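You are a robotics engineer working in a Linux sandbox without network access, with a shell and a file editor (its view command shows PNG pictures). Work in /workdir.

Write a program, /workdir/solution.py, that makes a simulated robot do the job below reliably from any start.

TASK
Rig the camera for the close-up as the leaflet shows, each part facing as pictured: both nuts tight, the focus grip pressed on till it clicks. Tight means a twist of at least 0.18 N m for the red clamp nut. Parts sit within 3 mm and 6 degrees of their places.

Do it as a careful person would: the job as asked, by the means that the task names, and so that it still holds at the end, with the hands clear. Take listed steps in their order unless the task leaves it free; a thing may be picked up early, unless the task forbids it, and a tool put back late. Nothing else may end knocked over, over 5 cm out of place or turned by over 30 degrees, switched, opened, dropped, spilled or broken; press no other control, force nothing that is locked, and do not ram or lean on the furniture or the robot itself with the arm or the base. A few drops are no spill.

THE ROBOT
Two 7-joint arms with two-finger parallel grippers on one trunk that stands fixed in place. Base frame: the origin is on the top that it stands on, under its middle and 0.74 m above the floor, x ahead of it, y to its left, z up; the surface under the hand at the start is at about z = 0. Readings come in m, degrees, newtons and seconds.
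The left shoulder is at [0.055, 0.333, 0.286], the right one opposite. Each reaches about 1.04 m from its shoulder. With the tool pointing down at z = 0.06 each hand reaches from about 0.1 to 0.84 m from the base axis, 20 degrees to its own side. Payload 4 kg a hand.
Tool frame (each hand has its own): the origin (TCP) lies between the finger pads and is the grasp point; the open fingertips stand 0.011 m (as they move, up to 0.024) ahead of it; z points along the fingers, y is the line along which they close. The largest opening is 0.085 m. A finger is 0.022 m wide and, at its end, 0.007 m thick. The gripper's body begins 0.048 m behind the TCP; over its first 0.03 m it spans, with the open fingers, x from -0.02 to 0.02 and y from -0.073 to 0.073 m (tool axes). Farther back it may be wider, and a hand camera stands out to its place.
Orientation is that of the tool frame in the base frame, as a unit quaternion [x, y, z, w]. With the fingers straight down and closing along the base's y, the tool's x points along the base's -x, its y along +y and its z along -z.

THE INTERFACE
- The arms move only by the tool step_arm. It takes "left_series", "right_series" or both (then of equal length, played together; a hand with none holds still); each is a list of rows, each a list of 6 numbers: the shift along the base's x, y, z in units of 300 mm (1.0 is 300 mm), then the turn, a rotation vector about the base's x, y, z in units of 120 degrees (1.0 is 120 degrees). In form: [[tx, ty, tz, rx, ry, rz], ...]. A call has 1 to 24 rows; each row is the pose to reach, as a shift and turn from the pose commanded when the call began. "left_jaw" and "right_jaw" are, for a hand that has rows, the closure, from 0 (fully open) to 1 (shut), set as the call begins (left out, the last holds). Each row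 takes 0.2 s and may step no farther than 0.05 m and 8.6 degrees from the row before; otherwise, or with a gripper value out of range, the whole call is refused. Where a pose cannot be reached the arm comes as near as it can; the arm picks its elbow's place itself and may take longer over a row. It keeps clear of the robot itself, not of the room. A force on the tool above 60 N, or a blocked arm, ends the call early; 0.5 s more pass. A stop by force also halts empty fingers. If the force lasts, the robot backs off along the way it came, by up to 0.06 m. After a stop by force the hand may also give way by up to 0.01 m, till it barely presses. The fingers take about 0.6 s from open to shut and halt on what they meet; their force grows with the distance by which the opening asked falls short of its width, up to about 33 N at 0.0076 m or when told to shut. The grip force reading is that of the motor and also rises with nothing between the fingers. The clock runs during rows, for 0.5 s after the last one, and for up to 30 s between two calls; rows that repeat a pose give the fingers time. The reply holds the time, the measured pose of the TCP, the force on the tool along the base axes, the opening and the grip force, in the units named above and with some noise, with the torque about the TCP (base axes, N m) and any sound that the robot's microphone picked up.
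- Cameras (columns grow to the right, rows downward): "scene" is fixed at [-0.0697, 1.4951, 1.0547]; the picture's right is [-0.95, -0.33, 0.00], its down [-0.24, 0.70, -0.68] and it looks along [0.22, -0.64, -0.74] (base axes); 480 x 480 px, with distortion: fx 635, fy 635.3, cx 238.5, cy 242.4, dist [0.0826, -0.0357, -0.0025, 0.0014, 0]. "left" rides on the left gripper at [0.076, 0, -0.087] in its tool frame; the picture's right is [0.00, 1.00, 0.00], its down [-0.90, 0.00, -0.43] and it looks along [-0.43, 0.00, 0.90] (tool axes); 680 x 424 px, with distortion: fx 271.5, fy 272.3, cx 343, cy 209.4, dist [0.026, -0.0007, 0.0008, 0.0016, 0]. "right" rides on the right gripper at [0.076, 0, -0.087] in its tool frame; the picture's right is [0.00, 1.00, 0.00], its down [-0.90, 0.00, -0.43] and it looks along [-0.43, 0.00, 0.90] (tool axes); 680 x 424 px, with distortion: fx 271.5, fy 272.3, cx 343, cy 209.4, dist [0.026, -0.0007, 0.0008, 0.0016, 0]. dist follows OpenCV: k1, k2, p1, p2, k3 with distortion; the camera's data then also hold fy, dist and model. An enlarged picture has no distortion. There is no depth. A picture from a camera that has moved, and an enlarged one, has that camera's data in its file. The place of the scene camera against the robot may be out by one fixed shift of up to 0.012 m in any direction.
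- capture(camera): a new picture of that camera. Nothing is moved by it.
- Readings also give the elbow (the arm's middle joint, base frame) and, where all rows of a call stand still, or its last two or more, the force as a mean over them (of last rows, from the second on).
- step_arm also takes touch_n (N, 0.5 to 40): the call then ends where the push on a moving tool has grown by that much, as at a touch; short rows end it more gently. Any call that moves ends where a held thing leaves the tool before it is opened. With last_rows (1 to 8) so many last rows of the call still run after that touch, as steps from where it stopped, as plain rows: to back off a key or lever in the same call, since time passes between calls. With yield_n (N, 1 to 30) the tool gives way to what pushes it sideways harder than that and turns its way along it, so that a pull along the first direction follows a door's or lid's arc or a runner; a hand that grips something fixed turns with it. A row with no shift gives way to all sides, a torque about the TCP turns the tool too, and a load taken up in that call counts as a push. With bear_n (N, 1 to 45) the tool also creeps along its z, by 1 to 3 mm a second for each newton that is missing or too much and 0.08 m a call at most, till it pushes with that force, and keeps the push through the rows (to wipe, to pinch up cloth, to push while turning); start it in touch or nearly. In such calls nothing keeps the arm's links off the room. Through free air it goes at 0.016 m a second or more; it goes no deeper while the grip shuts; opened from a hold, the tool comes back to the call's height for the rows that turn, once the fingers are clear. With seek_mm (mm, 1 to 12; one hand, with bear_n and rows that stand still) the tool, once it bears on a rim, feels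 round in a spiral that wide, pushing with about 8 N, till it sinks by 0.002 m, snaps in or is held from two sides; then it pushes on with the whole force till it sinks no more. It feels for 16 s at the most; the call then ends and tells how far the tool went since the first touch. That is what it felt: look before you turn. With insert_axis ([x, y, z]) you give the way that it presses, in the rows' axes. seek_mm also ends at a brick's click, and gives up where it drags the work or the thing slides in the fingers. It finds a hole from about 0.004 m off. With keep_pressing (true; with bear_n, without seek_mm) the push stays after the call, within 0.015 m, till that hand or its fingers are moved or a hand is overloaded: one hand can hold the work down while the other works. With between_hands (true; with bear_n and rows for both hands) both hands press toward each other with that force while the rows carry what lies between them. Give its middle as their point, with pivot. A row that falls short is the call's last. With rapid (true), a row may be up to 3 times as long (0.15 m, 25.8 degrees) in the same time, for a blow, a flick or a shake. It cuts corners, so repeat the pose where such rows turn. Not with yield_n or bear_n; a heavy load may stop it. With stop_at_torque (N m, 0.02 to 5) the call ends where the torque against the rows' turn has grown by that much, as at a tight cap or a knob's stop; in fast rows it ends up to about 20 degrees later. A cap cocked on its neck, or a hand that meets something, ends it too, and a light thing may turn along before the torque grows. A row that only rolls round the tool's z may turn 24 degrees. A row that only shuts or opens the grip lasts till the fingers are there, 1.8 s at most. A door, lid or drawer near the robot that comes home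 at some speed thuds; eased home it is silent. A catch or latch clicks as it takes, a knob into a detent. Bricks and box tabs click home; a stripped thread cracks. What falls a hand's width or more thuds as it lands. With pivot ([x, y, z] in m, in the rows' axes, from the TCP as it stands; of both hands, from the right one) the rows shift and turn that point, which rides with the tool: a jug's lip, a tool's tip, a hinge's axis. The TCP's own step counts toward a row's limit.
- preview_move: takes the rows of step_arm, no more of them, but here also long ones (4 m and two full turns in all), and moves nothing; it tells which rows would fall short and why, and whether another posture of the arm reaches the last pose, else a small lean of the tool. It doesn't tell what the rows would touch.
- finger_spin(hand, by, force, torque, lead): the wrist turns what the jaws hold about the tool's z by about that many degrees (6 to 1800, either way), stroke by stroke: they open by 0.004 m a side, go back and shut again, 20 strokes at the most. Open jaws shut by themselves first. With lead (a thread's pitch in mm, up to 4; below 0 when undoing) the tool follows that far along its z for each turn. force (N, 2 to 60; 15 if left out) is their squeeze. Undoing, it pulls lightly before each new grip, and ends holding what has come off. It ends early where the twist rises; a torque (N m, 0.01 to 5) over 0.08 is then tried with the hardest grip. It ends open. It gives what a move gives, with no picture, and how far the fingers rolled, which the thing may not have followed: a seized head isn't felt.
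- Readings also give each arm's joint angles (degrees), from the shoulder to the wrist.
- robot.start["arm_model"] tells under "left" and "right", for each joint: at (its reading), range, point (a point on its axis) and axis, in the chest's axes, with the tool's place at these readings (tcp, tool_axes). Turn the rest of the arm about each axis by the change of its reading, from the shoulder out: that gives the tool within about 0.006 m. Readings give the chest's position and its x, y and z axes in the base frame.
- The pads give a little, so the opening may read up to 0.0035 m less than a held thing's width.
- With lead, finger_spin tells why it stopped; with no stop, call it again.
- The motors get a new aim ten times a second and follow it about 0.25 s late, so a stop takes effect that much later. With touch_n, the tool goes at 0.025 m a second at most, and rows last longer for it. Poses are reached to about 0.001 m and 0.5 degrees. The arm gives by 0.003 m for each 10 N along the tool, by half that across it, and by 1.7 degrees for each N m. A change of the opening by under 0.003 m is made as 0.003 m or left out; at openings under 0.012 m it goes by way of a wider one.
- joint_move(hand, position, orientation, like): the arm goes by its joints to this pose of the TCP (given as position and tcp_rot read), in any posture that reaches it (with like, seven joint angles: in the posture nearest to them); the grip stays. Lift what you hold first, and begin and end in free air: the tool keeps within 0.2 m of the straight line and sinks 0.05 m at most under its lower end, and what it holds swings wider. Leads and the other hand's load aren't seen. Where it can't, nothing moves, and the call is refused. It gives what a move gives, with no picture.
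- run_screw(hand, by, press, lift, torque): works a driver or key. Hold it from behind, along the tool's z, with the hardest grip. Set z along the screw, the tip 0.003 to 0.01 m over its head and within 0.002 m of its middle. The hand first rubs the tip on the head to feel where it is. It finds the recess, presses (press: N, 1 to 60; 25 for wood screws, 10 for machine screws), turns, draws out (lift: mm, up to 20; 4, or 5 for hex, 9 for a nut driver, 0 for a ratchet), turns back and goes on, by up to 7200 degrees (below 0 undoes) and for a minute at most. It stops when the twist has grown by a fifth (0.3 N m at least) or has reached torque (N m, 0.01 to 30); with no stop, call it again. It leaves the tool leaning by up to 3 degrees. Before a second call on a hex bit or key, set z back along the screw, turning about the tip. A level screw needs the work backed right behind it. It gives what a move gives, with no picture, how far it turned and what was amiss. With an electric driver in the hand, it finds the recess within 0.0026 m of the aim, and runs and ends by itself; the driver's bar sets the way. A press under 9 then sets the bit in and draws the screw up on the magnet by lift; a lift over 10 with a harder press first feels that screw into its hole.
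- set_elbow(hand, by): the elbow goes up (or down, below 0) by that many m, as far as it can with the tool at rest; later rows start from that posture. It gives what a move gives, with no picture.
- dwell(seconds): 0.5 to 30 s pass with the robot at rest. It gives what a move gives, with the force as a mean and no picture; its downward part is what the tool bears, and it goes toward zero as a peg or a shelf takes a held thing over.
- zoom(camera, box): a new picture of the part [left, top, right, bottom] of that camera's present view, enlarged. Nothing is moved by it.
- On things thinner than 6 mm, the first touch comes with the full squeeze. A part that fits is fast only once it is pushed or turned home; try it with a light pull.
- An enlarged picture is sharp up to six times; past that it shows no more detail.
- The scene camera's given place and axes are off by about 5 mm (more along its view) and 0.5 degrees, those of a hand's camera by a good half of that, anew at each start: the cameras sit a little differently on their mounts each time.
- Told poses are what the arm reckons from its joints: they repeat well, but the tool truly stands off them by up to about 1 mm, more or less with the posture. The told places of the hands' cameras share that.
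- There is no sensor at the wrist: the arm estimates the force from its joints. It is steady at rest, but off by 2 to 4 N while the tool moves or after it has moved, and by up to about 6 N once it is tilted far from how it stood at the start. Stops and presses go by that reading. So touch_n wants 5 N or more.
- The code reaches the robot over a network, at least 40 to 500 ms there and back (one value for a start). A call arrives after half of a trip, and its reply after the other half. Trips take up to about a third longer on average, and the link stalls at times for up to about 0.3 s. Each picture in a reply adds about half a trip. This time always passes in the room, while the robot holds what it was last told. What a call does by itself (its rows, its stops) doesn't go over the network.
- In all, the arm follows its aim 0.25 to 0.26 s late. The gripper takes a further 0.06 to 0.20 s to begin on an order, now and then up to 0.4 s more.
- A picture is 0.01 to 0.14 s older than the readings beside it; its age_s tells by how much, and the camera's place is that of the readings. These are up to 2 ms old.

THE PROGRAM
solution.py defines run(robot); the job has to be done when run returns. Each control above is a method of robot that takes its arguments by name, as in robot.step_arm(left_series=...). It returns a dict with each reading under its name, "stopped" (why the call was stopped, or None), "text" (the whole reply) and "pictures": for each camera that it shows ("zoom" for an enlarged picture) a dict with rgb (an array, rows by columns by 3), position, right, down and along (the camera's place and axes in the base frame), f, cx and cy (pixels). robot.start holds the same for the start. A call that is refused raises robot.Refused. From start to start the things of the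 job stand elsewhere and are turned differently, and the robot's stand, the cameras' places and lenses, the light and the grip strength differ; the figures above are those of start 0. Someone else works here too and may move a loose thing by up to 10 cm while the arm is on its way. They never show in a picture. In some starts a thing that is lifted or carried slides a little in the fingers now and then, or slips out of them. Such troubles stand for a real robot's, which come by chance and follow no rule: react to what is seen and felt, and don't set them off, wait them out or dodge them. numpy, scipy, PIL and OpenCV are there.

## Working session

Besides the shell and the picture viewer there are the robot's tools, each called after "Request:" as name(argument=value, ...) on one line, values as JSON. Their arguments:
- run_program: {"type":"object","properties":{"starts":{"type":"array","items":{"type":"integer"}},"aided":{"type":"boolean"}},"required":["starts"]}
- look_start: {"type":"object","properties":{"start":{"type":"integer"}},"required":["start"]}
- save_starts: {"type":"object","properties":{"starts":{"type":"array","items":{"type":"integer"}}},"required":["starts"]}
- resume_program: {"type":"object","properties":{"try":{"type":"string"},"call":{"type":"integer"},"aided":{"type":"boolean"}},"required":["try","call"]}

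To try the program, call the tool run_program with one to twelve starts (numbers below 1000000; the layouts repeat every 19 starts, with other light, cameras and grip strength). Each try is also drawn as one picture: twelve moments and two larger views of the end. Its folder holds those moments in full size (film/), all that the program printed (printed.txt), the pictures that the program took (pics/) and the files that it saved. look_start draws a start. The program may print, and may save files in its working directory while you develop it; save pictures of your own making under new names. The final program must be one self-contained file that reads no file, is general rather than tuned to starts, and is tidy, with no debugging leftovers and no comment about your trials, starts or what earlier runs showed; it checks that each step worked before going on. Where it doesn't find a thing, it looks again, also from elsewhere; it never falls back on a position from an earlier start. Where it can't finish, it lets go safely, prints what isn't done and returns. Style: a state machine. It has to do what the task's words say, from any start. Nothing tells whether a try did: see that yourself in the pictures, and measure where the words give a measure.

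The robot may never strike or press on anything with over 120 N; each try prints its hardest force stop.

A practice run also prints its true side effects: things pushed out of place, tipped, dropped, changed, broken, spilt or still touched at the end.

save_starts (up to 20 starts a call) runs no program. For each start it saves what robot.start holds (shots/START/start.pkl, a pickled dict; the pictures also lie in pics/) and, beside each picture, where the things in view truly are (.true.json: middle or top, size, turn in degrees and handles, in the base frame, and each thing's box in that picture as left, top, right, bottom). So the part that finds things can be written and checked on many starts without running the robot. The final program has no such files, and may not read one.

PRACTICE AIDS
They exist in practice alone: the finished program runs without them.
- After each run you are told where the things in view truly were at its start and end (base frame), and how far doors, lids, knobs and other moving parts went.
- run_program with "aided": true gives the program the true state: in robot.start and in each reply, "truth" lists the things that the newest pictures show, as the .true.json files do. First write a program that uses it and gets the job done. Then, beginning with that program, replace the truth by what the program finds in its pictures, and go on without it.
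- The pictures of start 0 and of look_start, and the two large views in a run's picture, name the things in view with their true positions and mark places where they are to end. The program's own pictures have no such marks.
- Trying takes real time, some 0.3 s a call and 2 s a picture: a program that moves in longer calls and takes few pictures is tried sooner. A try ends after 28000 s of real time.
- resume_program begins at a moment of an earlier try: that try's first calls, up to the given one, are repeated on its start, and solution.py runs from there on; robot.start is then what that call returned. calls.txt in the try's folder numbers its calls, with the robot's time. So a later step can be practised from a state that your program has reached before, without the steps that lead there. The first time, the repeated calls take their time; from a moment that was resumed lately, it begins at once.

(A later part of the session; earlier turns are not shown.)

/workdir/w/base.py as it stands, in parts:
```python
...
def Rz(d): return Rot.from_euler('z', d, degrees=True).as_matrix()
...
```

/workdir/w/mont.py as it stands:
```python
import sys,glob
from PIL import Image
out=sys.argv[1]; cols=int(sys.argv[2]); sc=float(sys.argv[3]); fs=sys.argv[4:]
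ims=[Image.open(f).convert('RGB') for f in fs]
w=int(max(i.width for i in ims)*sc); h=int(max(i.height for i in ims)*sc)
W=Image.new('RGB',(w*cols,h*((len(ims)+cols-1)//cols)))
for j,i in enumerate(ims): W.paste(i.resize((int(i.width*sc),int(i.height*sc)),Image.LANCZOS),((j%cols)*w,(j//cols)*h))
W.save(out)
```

View /workdir/w/a.png

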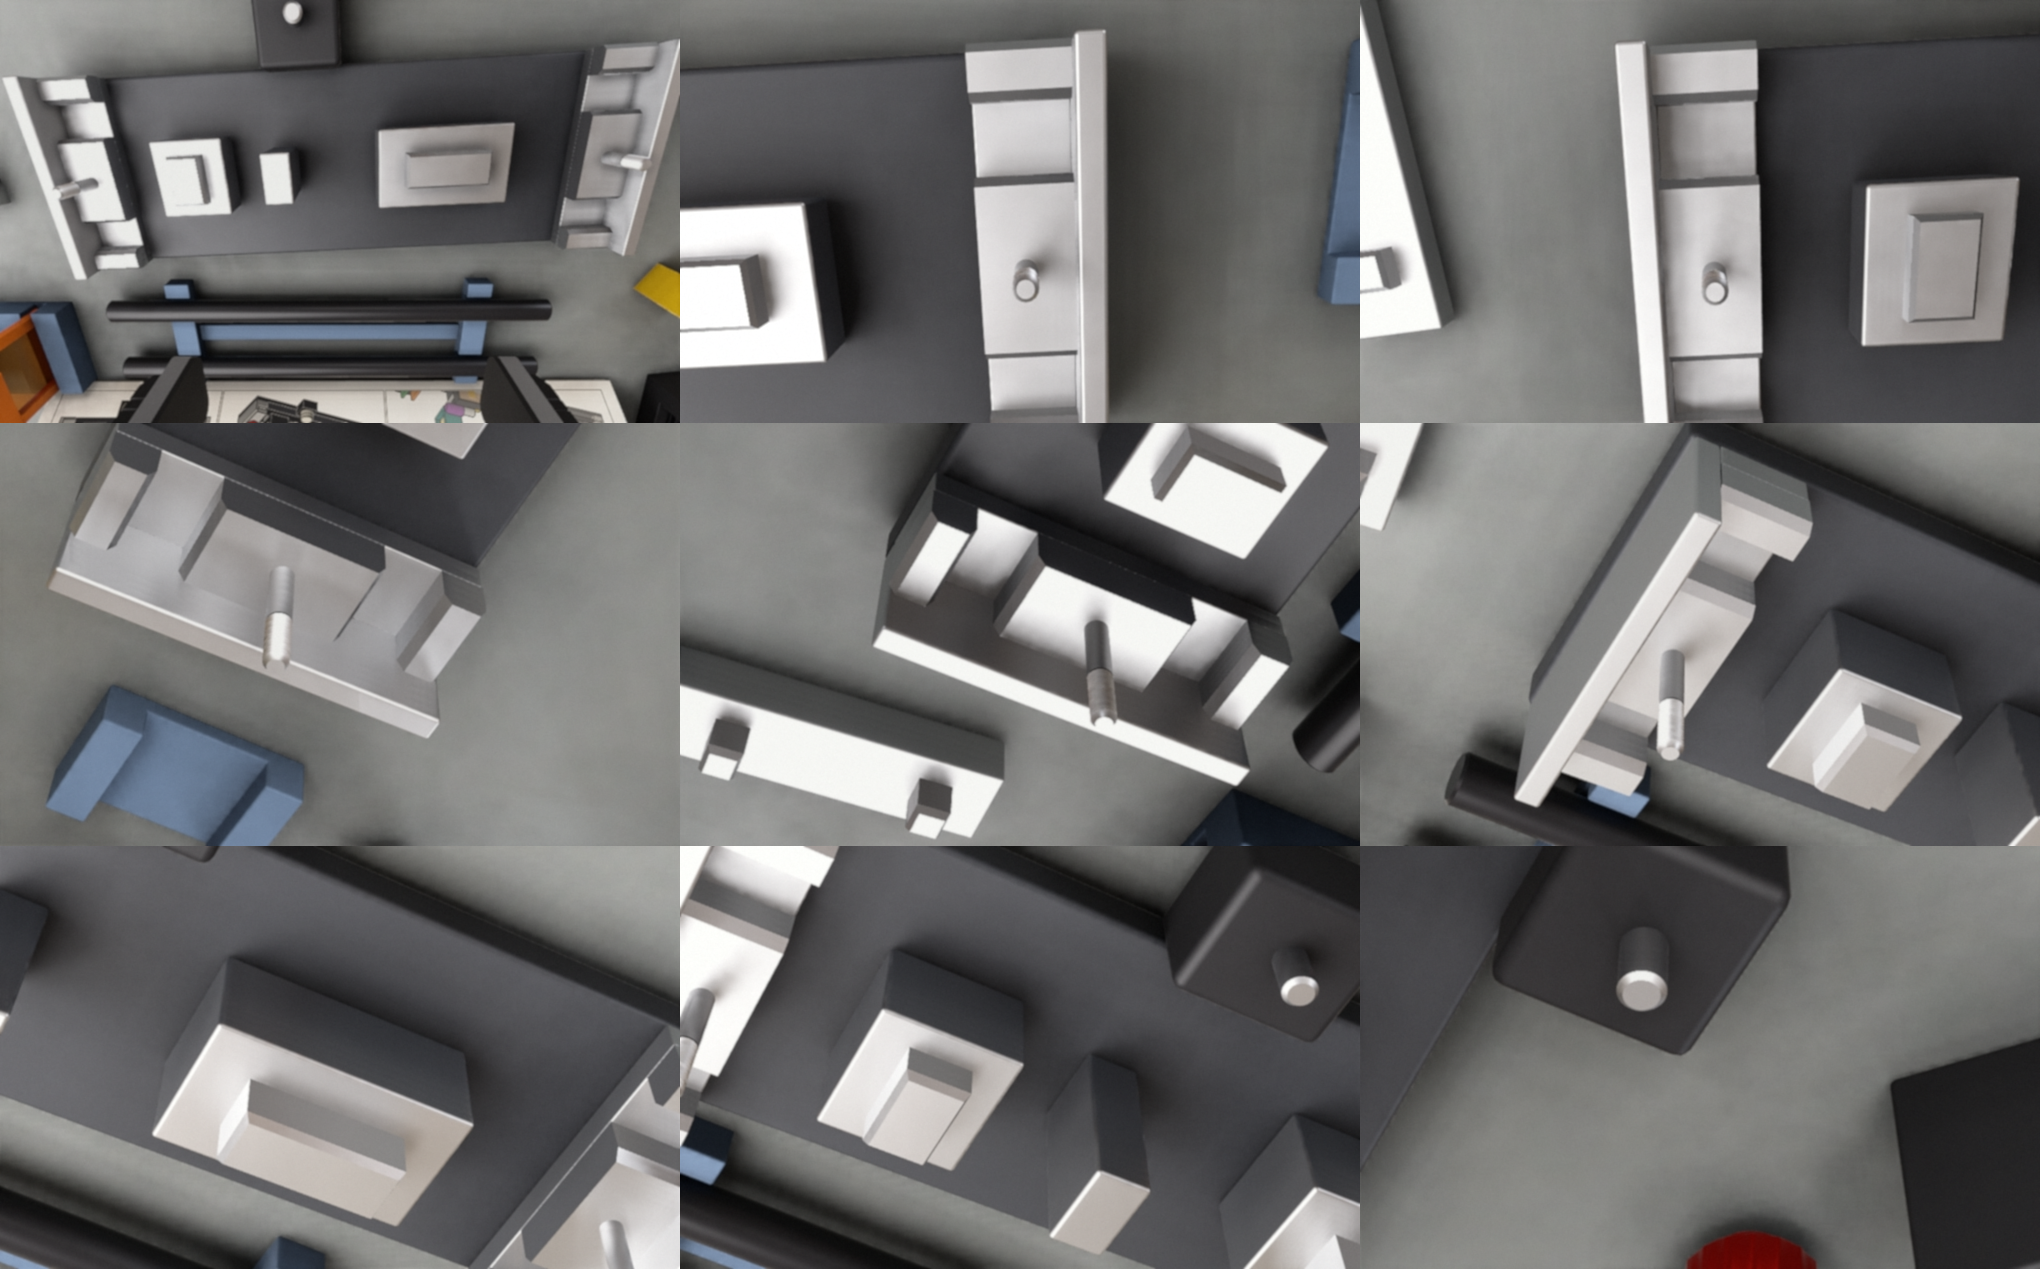

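```bash
cd /workdir; d=runs/005_start9/my; python3 w/mont.py w/a.png 3 1 $d/cam0.png $d/cam3.png $d/hood0.png $d/hood2.png $d/lens0.png $d/lens1.png $d/lens4.png $d/flood1.png $d/rack2.png; python3 w/mont.py w/b.png 3 0.8 $d/monitor0.png $d/monitor3.png $d/mic0.png $d/mic3.png $d/bar0.png $d/bar4.png $d/clamp3.png $d/battery1.png $d/rods1.png
```

```text
(no output)
```

View /workdir/w/a.png

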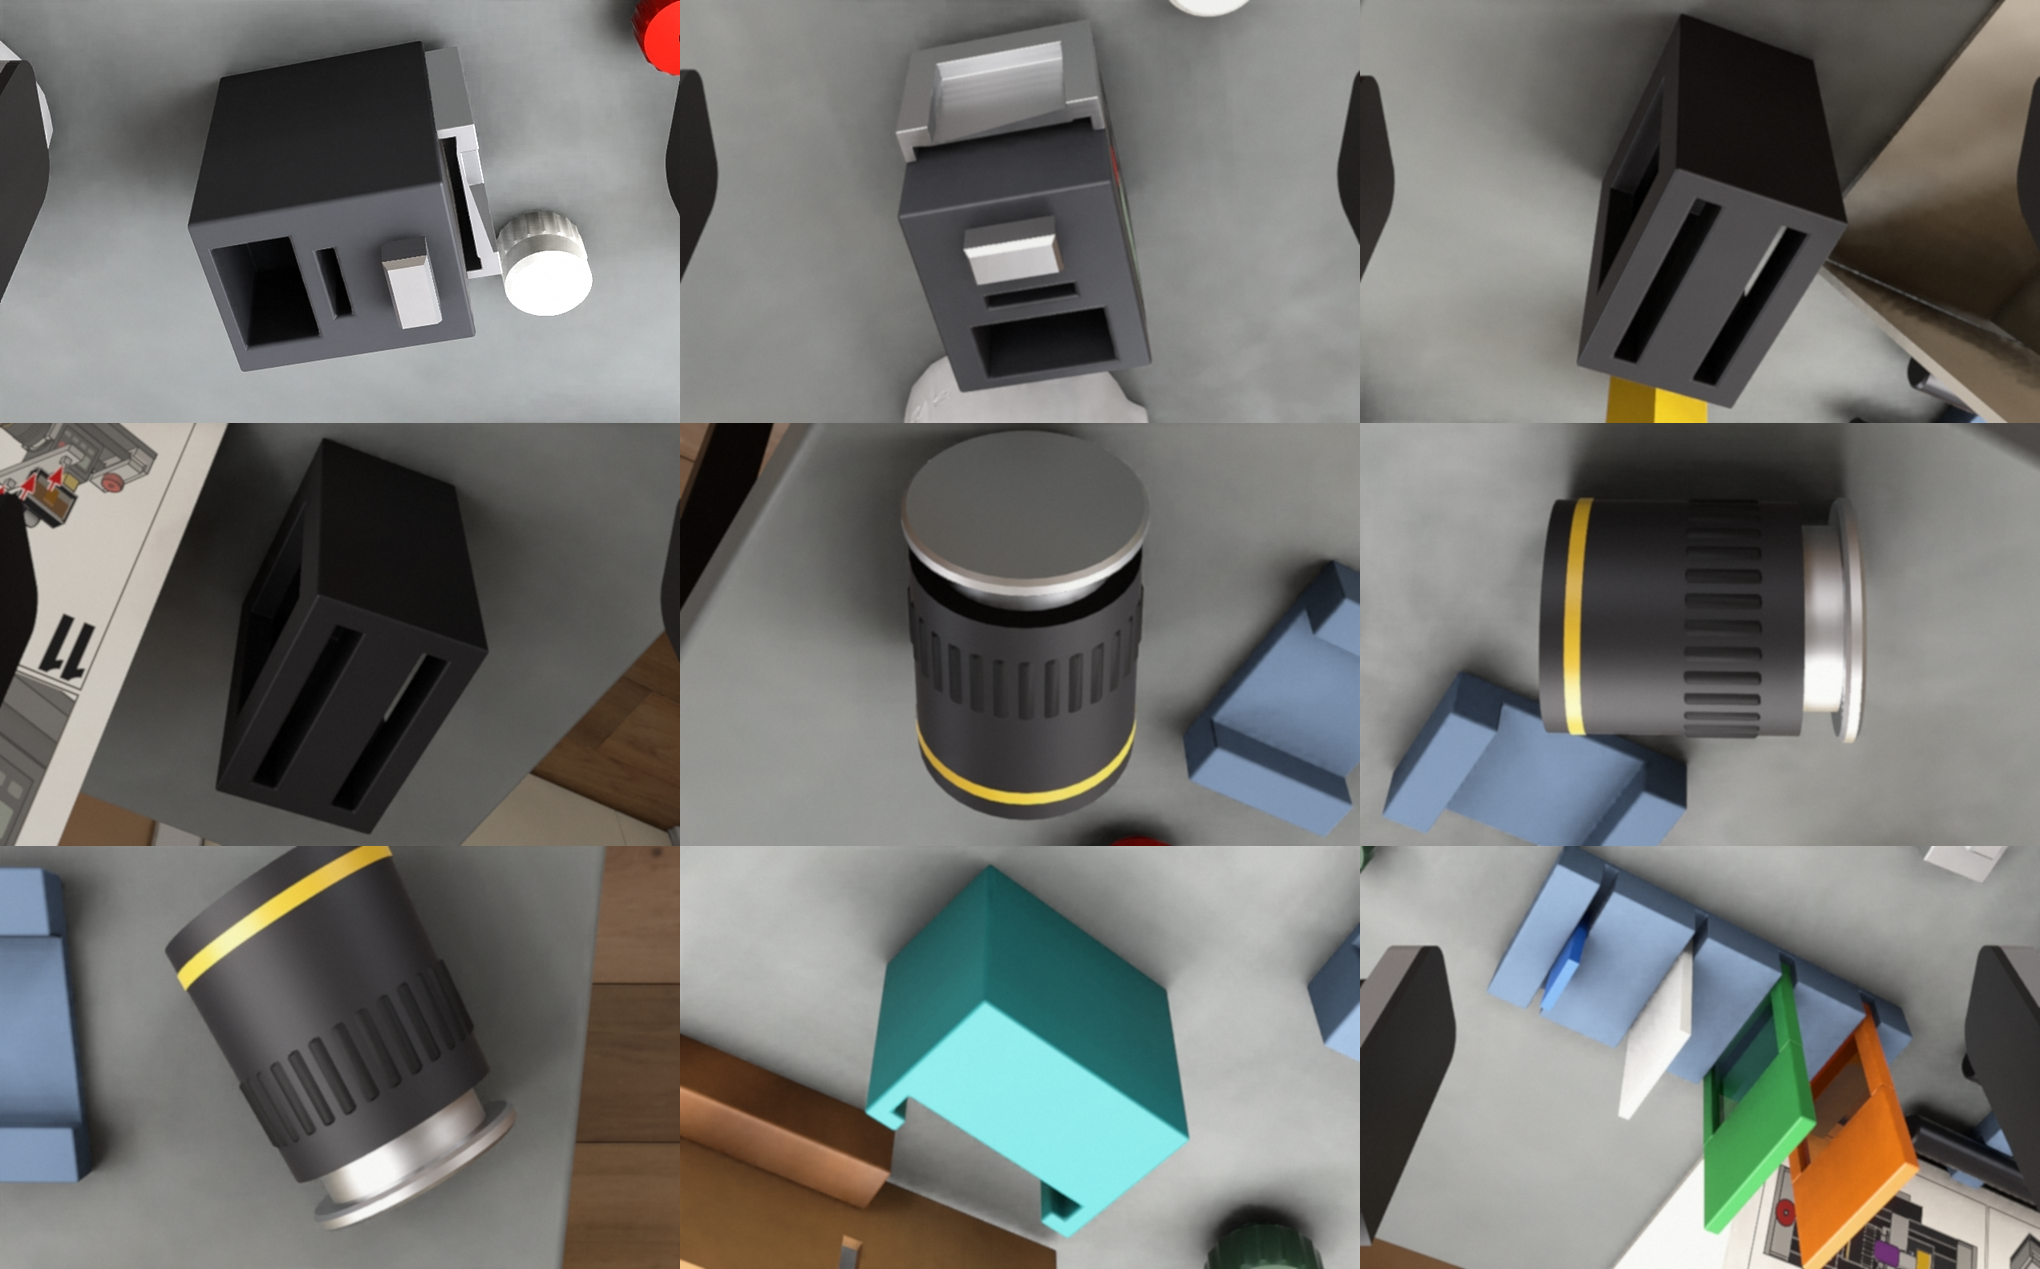

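View /workdir/w/b.png

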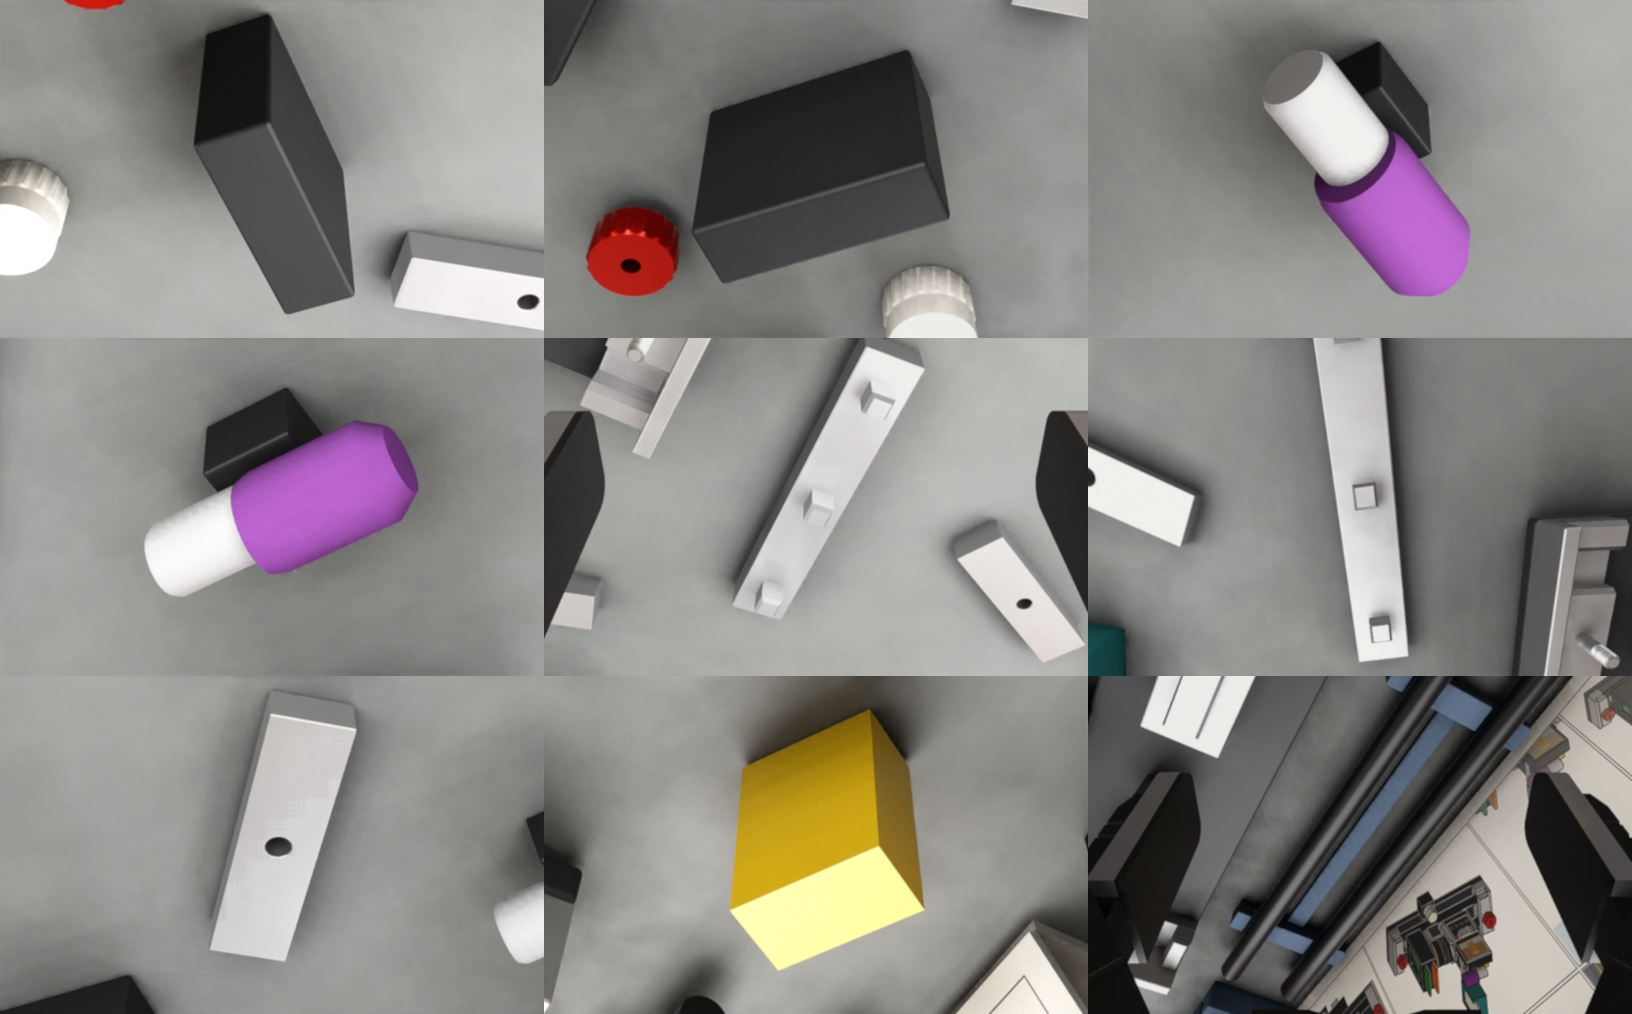

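```bash
cd /workdir; cat > w/tri.py <<'EOF'
import pickle, numpy as np, sys
sys.path.insert(0,'/workdir/w')
from base import *
np.set_printoptions(precision=1,suppress=True,linewidth=150)
D='runs/005_start9/my/'
def ray(n,u,v,D=D):
    p=pickle.load(open(D+n+'.pkl','rb'))
    d=p['along']+p['right']*(u-p['cx'])/p['f']+p['down']*(v-p['cy'])/p['f']
    return p['position'],d/np.linalg.norm(d)
def tri(fr,*obs,z=None):
    A=np.zeros((3,3));b=np.zeros(3)
    for n,u,v in obs:
        o,d=ray(n,u,v);M=np.eye(3)-np.outer(d,d);A+=M;b+=M@o
    P=np.linalg.solve(A,b) if z is None else o+d*(z/1000-o[2])/d[2]
    return Rz(-fr[2])@(P-[fr[0],fr[1],0])*1000
EOF
python3 - <<'EOF'
import sys; sys.path.insert(0,'/workdir/w')
from tri import *
S=(0.343,0.071,-88)
B1=lambda u,v:('sledB1',u-680,v-423);B2=lambda u,v:('sledB2',u-1360,v-423);B4=lambda u,v:('sledB4',u-1360,v)
C2=lambda u,v:('sledC2',u,v-846);D2=lambda u,v:('sledD2',u-680,v-846);S4=lambda u,v:('sled4',u,v);E3=lambda u,v:('sledE3',u-1360,v-846);A4=lambda u,v:('sledA4',u-680,v);A3=lambda u,v:('sledA3',u,v-423)
for n,o in dict(studtop=[B1(1104,720),B2(1670,751),B4(1716,291)],studbase=[B1(1097,630),B2(1672,660),B4(1714,275)],
 hp1=[B2(1844,668),B4(1866,183)],hp2=[B2(1961,716),B4(2018,178)],hp3=[B2(1768,766),B4(1862,344)],hpfoot=[D2(893,948),S4(165,139)],
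 ten_top=[B2(1864,727),B4(1915,220)],ten_top2=[B2(1917,748),B4(1977,219)],ten_foot=[B2(1864,703),B4(1910,213)],
 wall=[B2(1699,512),B4(1616,44)],wall2=[B2(1722,521),B4(1645,42)],
 mid=[B2(1755,603),B4(1760,183)],outer=[B2(1796,557),B4(1757,89)],
 rest1=[D2(1099,1171),S4(260,154)],rest2=[D2(1149,1189),S4(290,152)],rest3=[D2(1050,1236),S4(264,204)],
 cp1=[C2(219,1024),S4(378,130)],cp2=[C2(473,1124),S4(514,123)],cp3=[C2(153,1134),S4(379,208)],ct1=[C2(249,1117),S4(408,153)],ct2=[C2(403,1179),S4(490,152)],ct3=[C2(220,1163),S4(408,184)],
 spin=[D2(1299,991),E3(1641,991),S4(292,12)],blk=[D2(1175,985),S4(258,64)],blk2=[D2(1313,1038),S4(338,62)],
 studA=[A4(1026,289),A3(277,659)]).items(): print(n,tri(S,*o))
print('plate',tri(S,B4(1760,49),z=10),tri(S,B4(2030,34),z=10))
C=(0.132,0.198,-48)
c0=lambda u,v:('cam0',u,v);c3=lambda u,v:('cam3',u-680,v)
for n,o in dict(top1=[c0(441,183),c3(900,215)],top2=[c0(474,335),c3(1110,180)],top3=[c0(189,226),c3(960,390)],top4=[c0(242,370),c3(1151,362)],
 bat1=[c0(213,249),c3(987,376)],bat2=[c0(291,237),c3(972,327)],bat3=[c0(320,336),c3(1110,307)],car1=[c0(315,250),c3(986,297)],car2=[c0(354,316),c3(1080,294)],
 sh1=[c0(390,269),c3(973,283)],sh2=[c0(437,322),c3(1052,248)],m1=[c0(474,125),c3(897,131)],m2=[c0(479,150),c3(930,126)],mfoot=[c0(457,47),c3(911,54)]).items(): print(n,tri(C,*o))
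print('floor of U',tri(C,c3(938,64),z=10), tri(C,c3(1060,42),z=10))
H=(0.549,0.329,97); h0=lambda u,v:('hood0',u-1360,v)
for p in [(1677,169),(1847,222),(1730,407),(1578,361),(1696,198),(1722,206),(1637,364),(1613,357),(1785,226),(1808,233),(1715,387),(1692,380)]: print('hood',tri(H,h0(*p),z=78))
F=(0.395,-0.309,-101); f1=lambda u,v:('flood1',u-680,v-846)
for p in [(986,1001),(1188,1138),(1068,1237),(1041,1219),(1049,1210),(1064,1219),(1083,1207),(908,1097),(891,1117),(905,1124),(896,1131),(867,1112)]: print('flood',tri(F,f1(*p),z=46))
M=(0.093,-0.102,-118); m0=lambda u,v:('mic0',(u-1088)/.8,v/.8); m3=lambda u,v:('mic3',u/.8,(v-338)/.8)
print('mic',tri(M,m0(1380,42),z=0),tri(M,m0(1428,104),z=0),tri(M,m3(287,388),z=0),tri(M,m3(207,427),z=0),tri(M,m0(1293,77),z=29),tri(M,m3(396,458),z=29))
Bb=(0.307,-0.161,-83); b0=lambda u,v:('bar0',(u-544)/.8,(v-338)/.8); b4=lambda u,v:('bar4',(u-1088)/.8,(v-338)/.8)
print('bar',[tri(Bb,b0(*p),z=25) for p in [(880,408),(817,516),(767,603)]],[tri(Bb,b4(*p),z=25) for p in [(1356,487),(1375,507),(1381,634)]],tri(Bb,b4(1360,661),z=14))
EOF
```

```text
studtop [132.8  17.9  58.9]
studbase [132.9  18.   29.9]
hp1 [96.7 -3.6 35.1]
hp2 [61.1 -3.  34. ]
hp3 [96.3 34.4 34.4]
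hpfoot [97.7 -3.1 13.6]
ten_top [86.5  4.7 42.4]
ten_top2 [71.7  4.8 42.3]
ten_foot [86.2  3.5 35.4]
wall [152.8 -33.4  43.1]
wall2 [146.8 -33.5  42.6]
mid [121.4  -4.2  25.4]
outer [121.9 -24.5  30.5]
rest1 [38.9  4.3 50. ]
rest2 [25.1  4.4 48.9]
rest3 [39.5 27.4 50.6]
cp1 [-17.8  -3.4  36.8]
cp2 [-84.   -3.8  36.2]
cp3 [-18.5  35.2  35.1]
ct1 [-31.1   6.7  49.4]
ct2 [-70.3   7.9  48.7]
ct3 [-31.2  20.9  50.5]
spin [ 19.7 -51.9  37. ]
blk [ 39.2 -34.7  28. ]
blk2 [  0.4 -34.4  24.9]
studA [-135.8   15.2   55.6]
plate [119.9 -34.4  10. ] [ 53.4 -35.1  10. ]
top1 [31.8 27.8 67.7]
top2 [ 32.  -29.1  67.8]
top3 [-36.9  27.7  68. ]
top4 [-37.4 -29.7  67.4]
bat1 [-32.8  18.5  68. ]
bat2 [-11.2  18.3  68.5]
bat3 [-12.2 -21.3  67.5]
car1 [-5.1 11.9 66.2]
car2 [ -1.2 -13.9  70.3]
sh1 [14.5 11.2 78.2]
sh2 [ 22.9 -11.1  78. ]
m1 [43.4 28.2 46.3]
m2 [43.3 18.8 46.1]
mfoot [43.2 28.8  5.7]
floor of U [38.7 19.5 10. ] [ 38.7 -20.3  10. ]
hood [ 24.3 -41.5  78. ]
hood [-21.9 -42.5  78. ]
hood [-21.8  31.8  78. ]
hood [24.6 31.  78. ]
hood [ 16.5 -34.9  78. ]
hood [  9.5 -35.   78. ]
hood [ 9.  25.8 78. ]
hood [16.2 25.8 78. ]
hood [ -7.9 -35.2  78. ]
hood [-14.3 -35.4  78. ]
hood [-14.6  25.9  78. ]
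hood [-7.5 25.8 78. ]
flood [-22.3 -28.2  46. ]
flood [-22.5  23.6  46. ]
flood [13.2 23.8 46. ]
flood [13.  16.3 46. ]
flood [10.  15.8 46. ]
flood [ 9.9 19.8 46. ]
flood [ 4.8 20.5 46. ]
flood [  5.4 -24.5  46. ]
flood [ 11.5 -23.9  46. ]
flood [ 11.1 -20.7  46. ]
flood [ 13.7 -20.9  46. ]
flood [ 13.6 -28.2  46. ]
mic [-15.1  14.3   0. ] [ 7.4 14.6  0. ] [13.1 13.5  0. ] [-10.1  13.9   0. ] [-35.5   4.3  29. ] [34.7  3.1 29. ]
bar [array([-1.1, 64.7, 25. ]), array([-2.2,  5.7, 25. ]), array([ -2.9, -50.7,  25. ])] [array([ 1.5, -6.4, 25. ]), array([-5.4,  2.2, 25. ]), array([-2. , 57.6, 25. ])] [10.  74.1 14. ]
```

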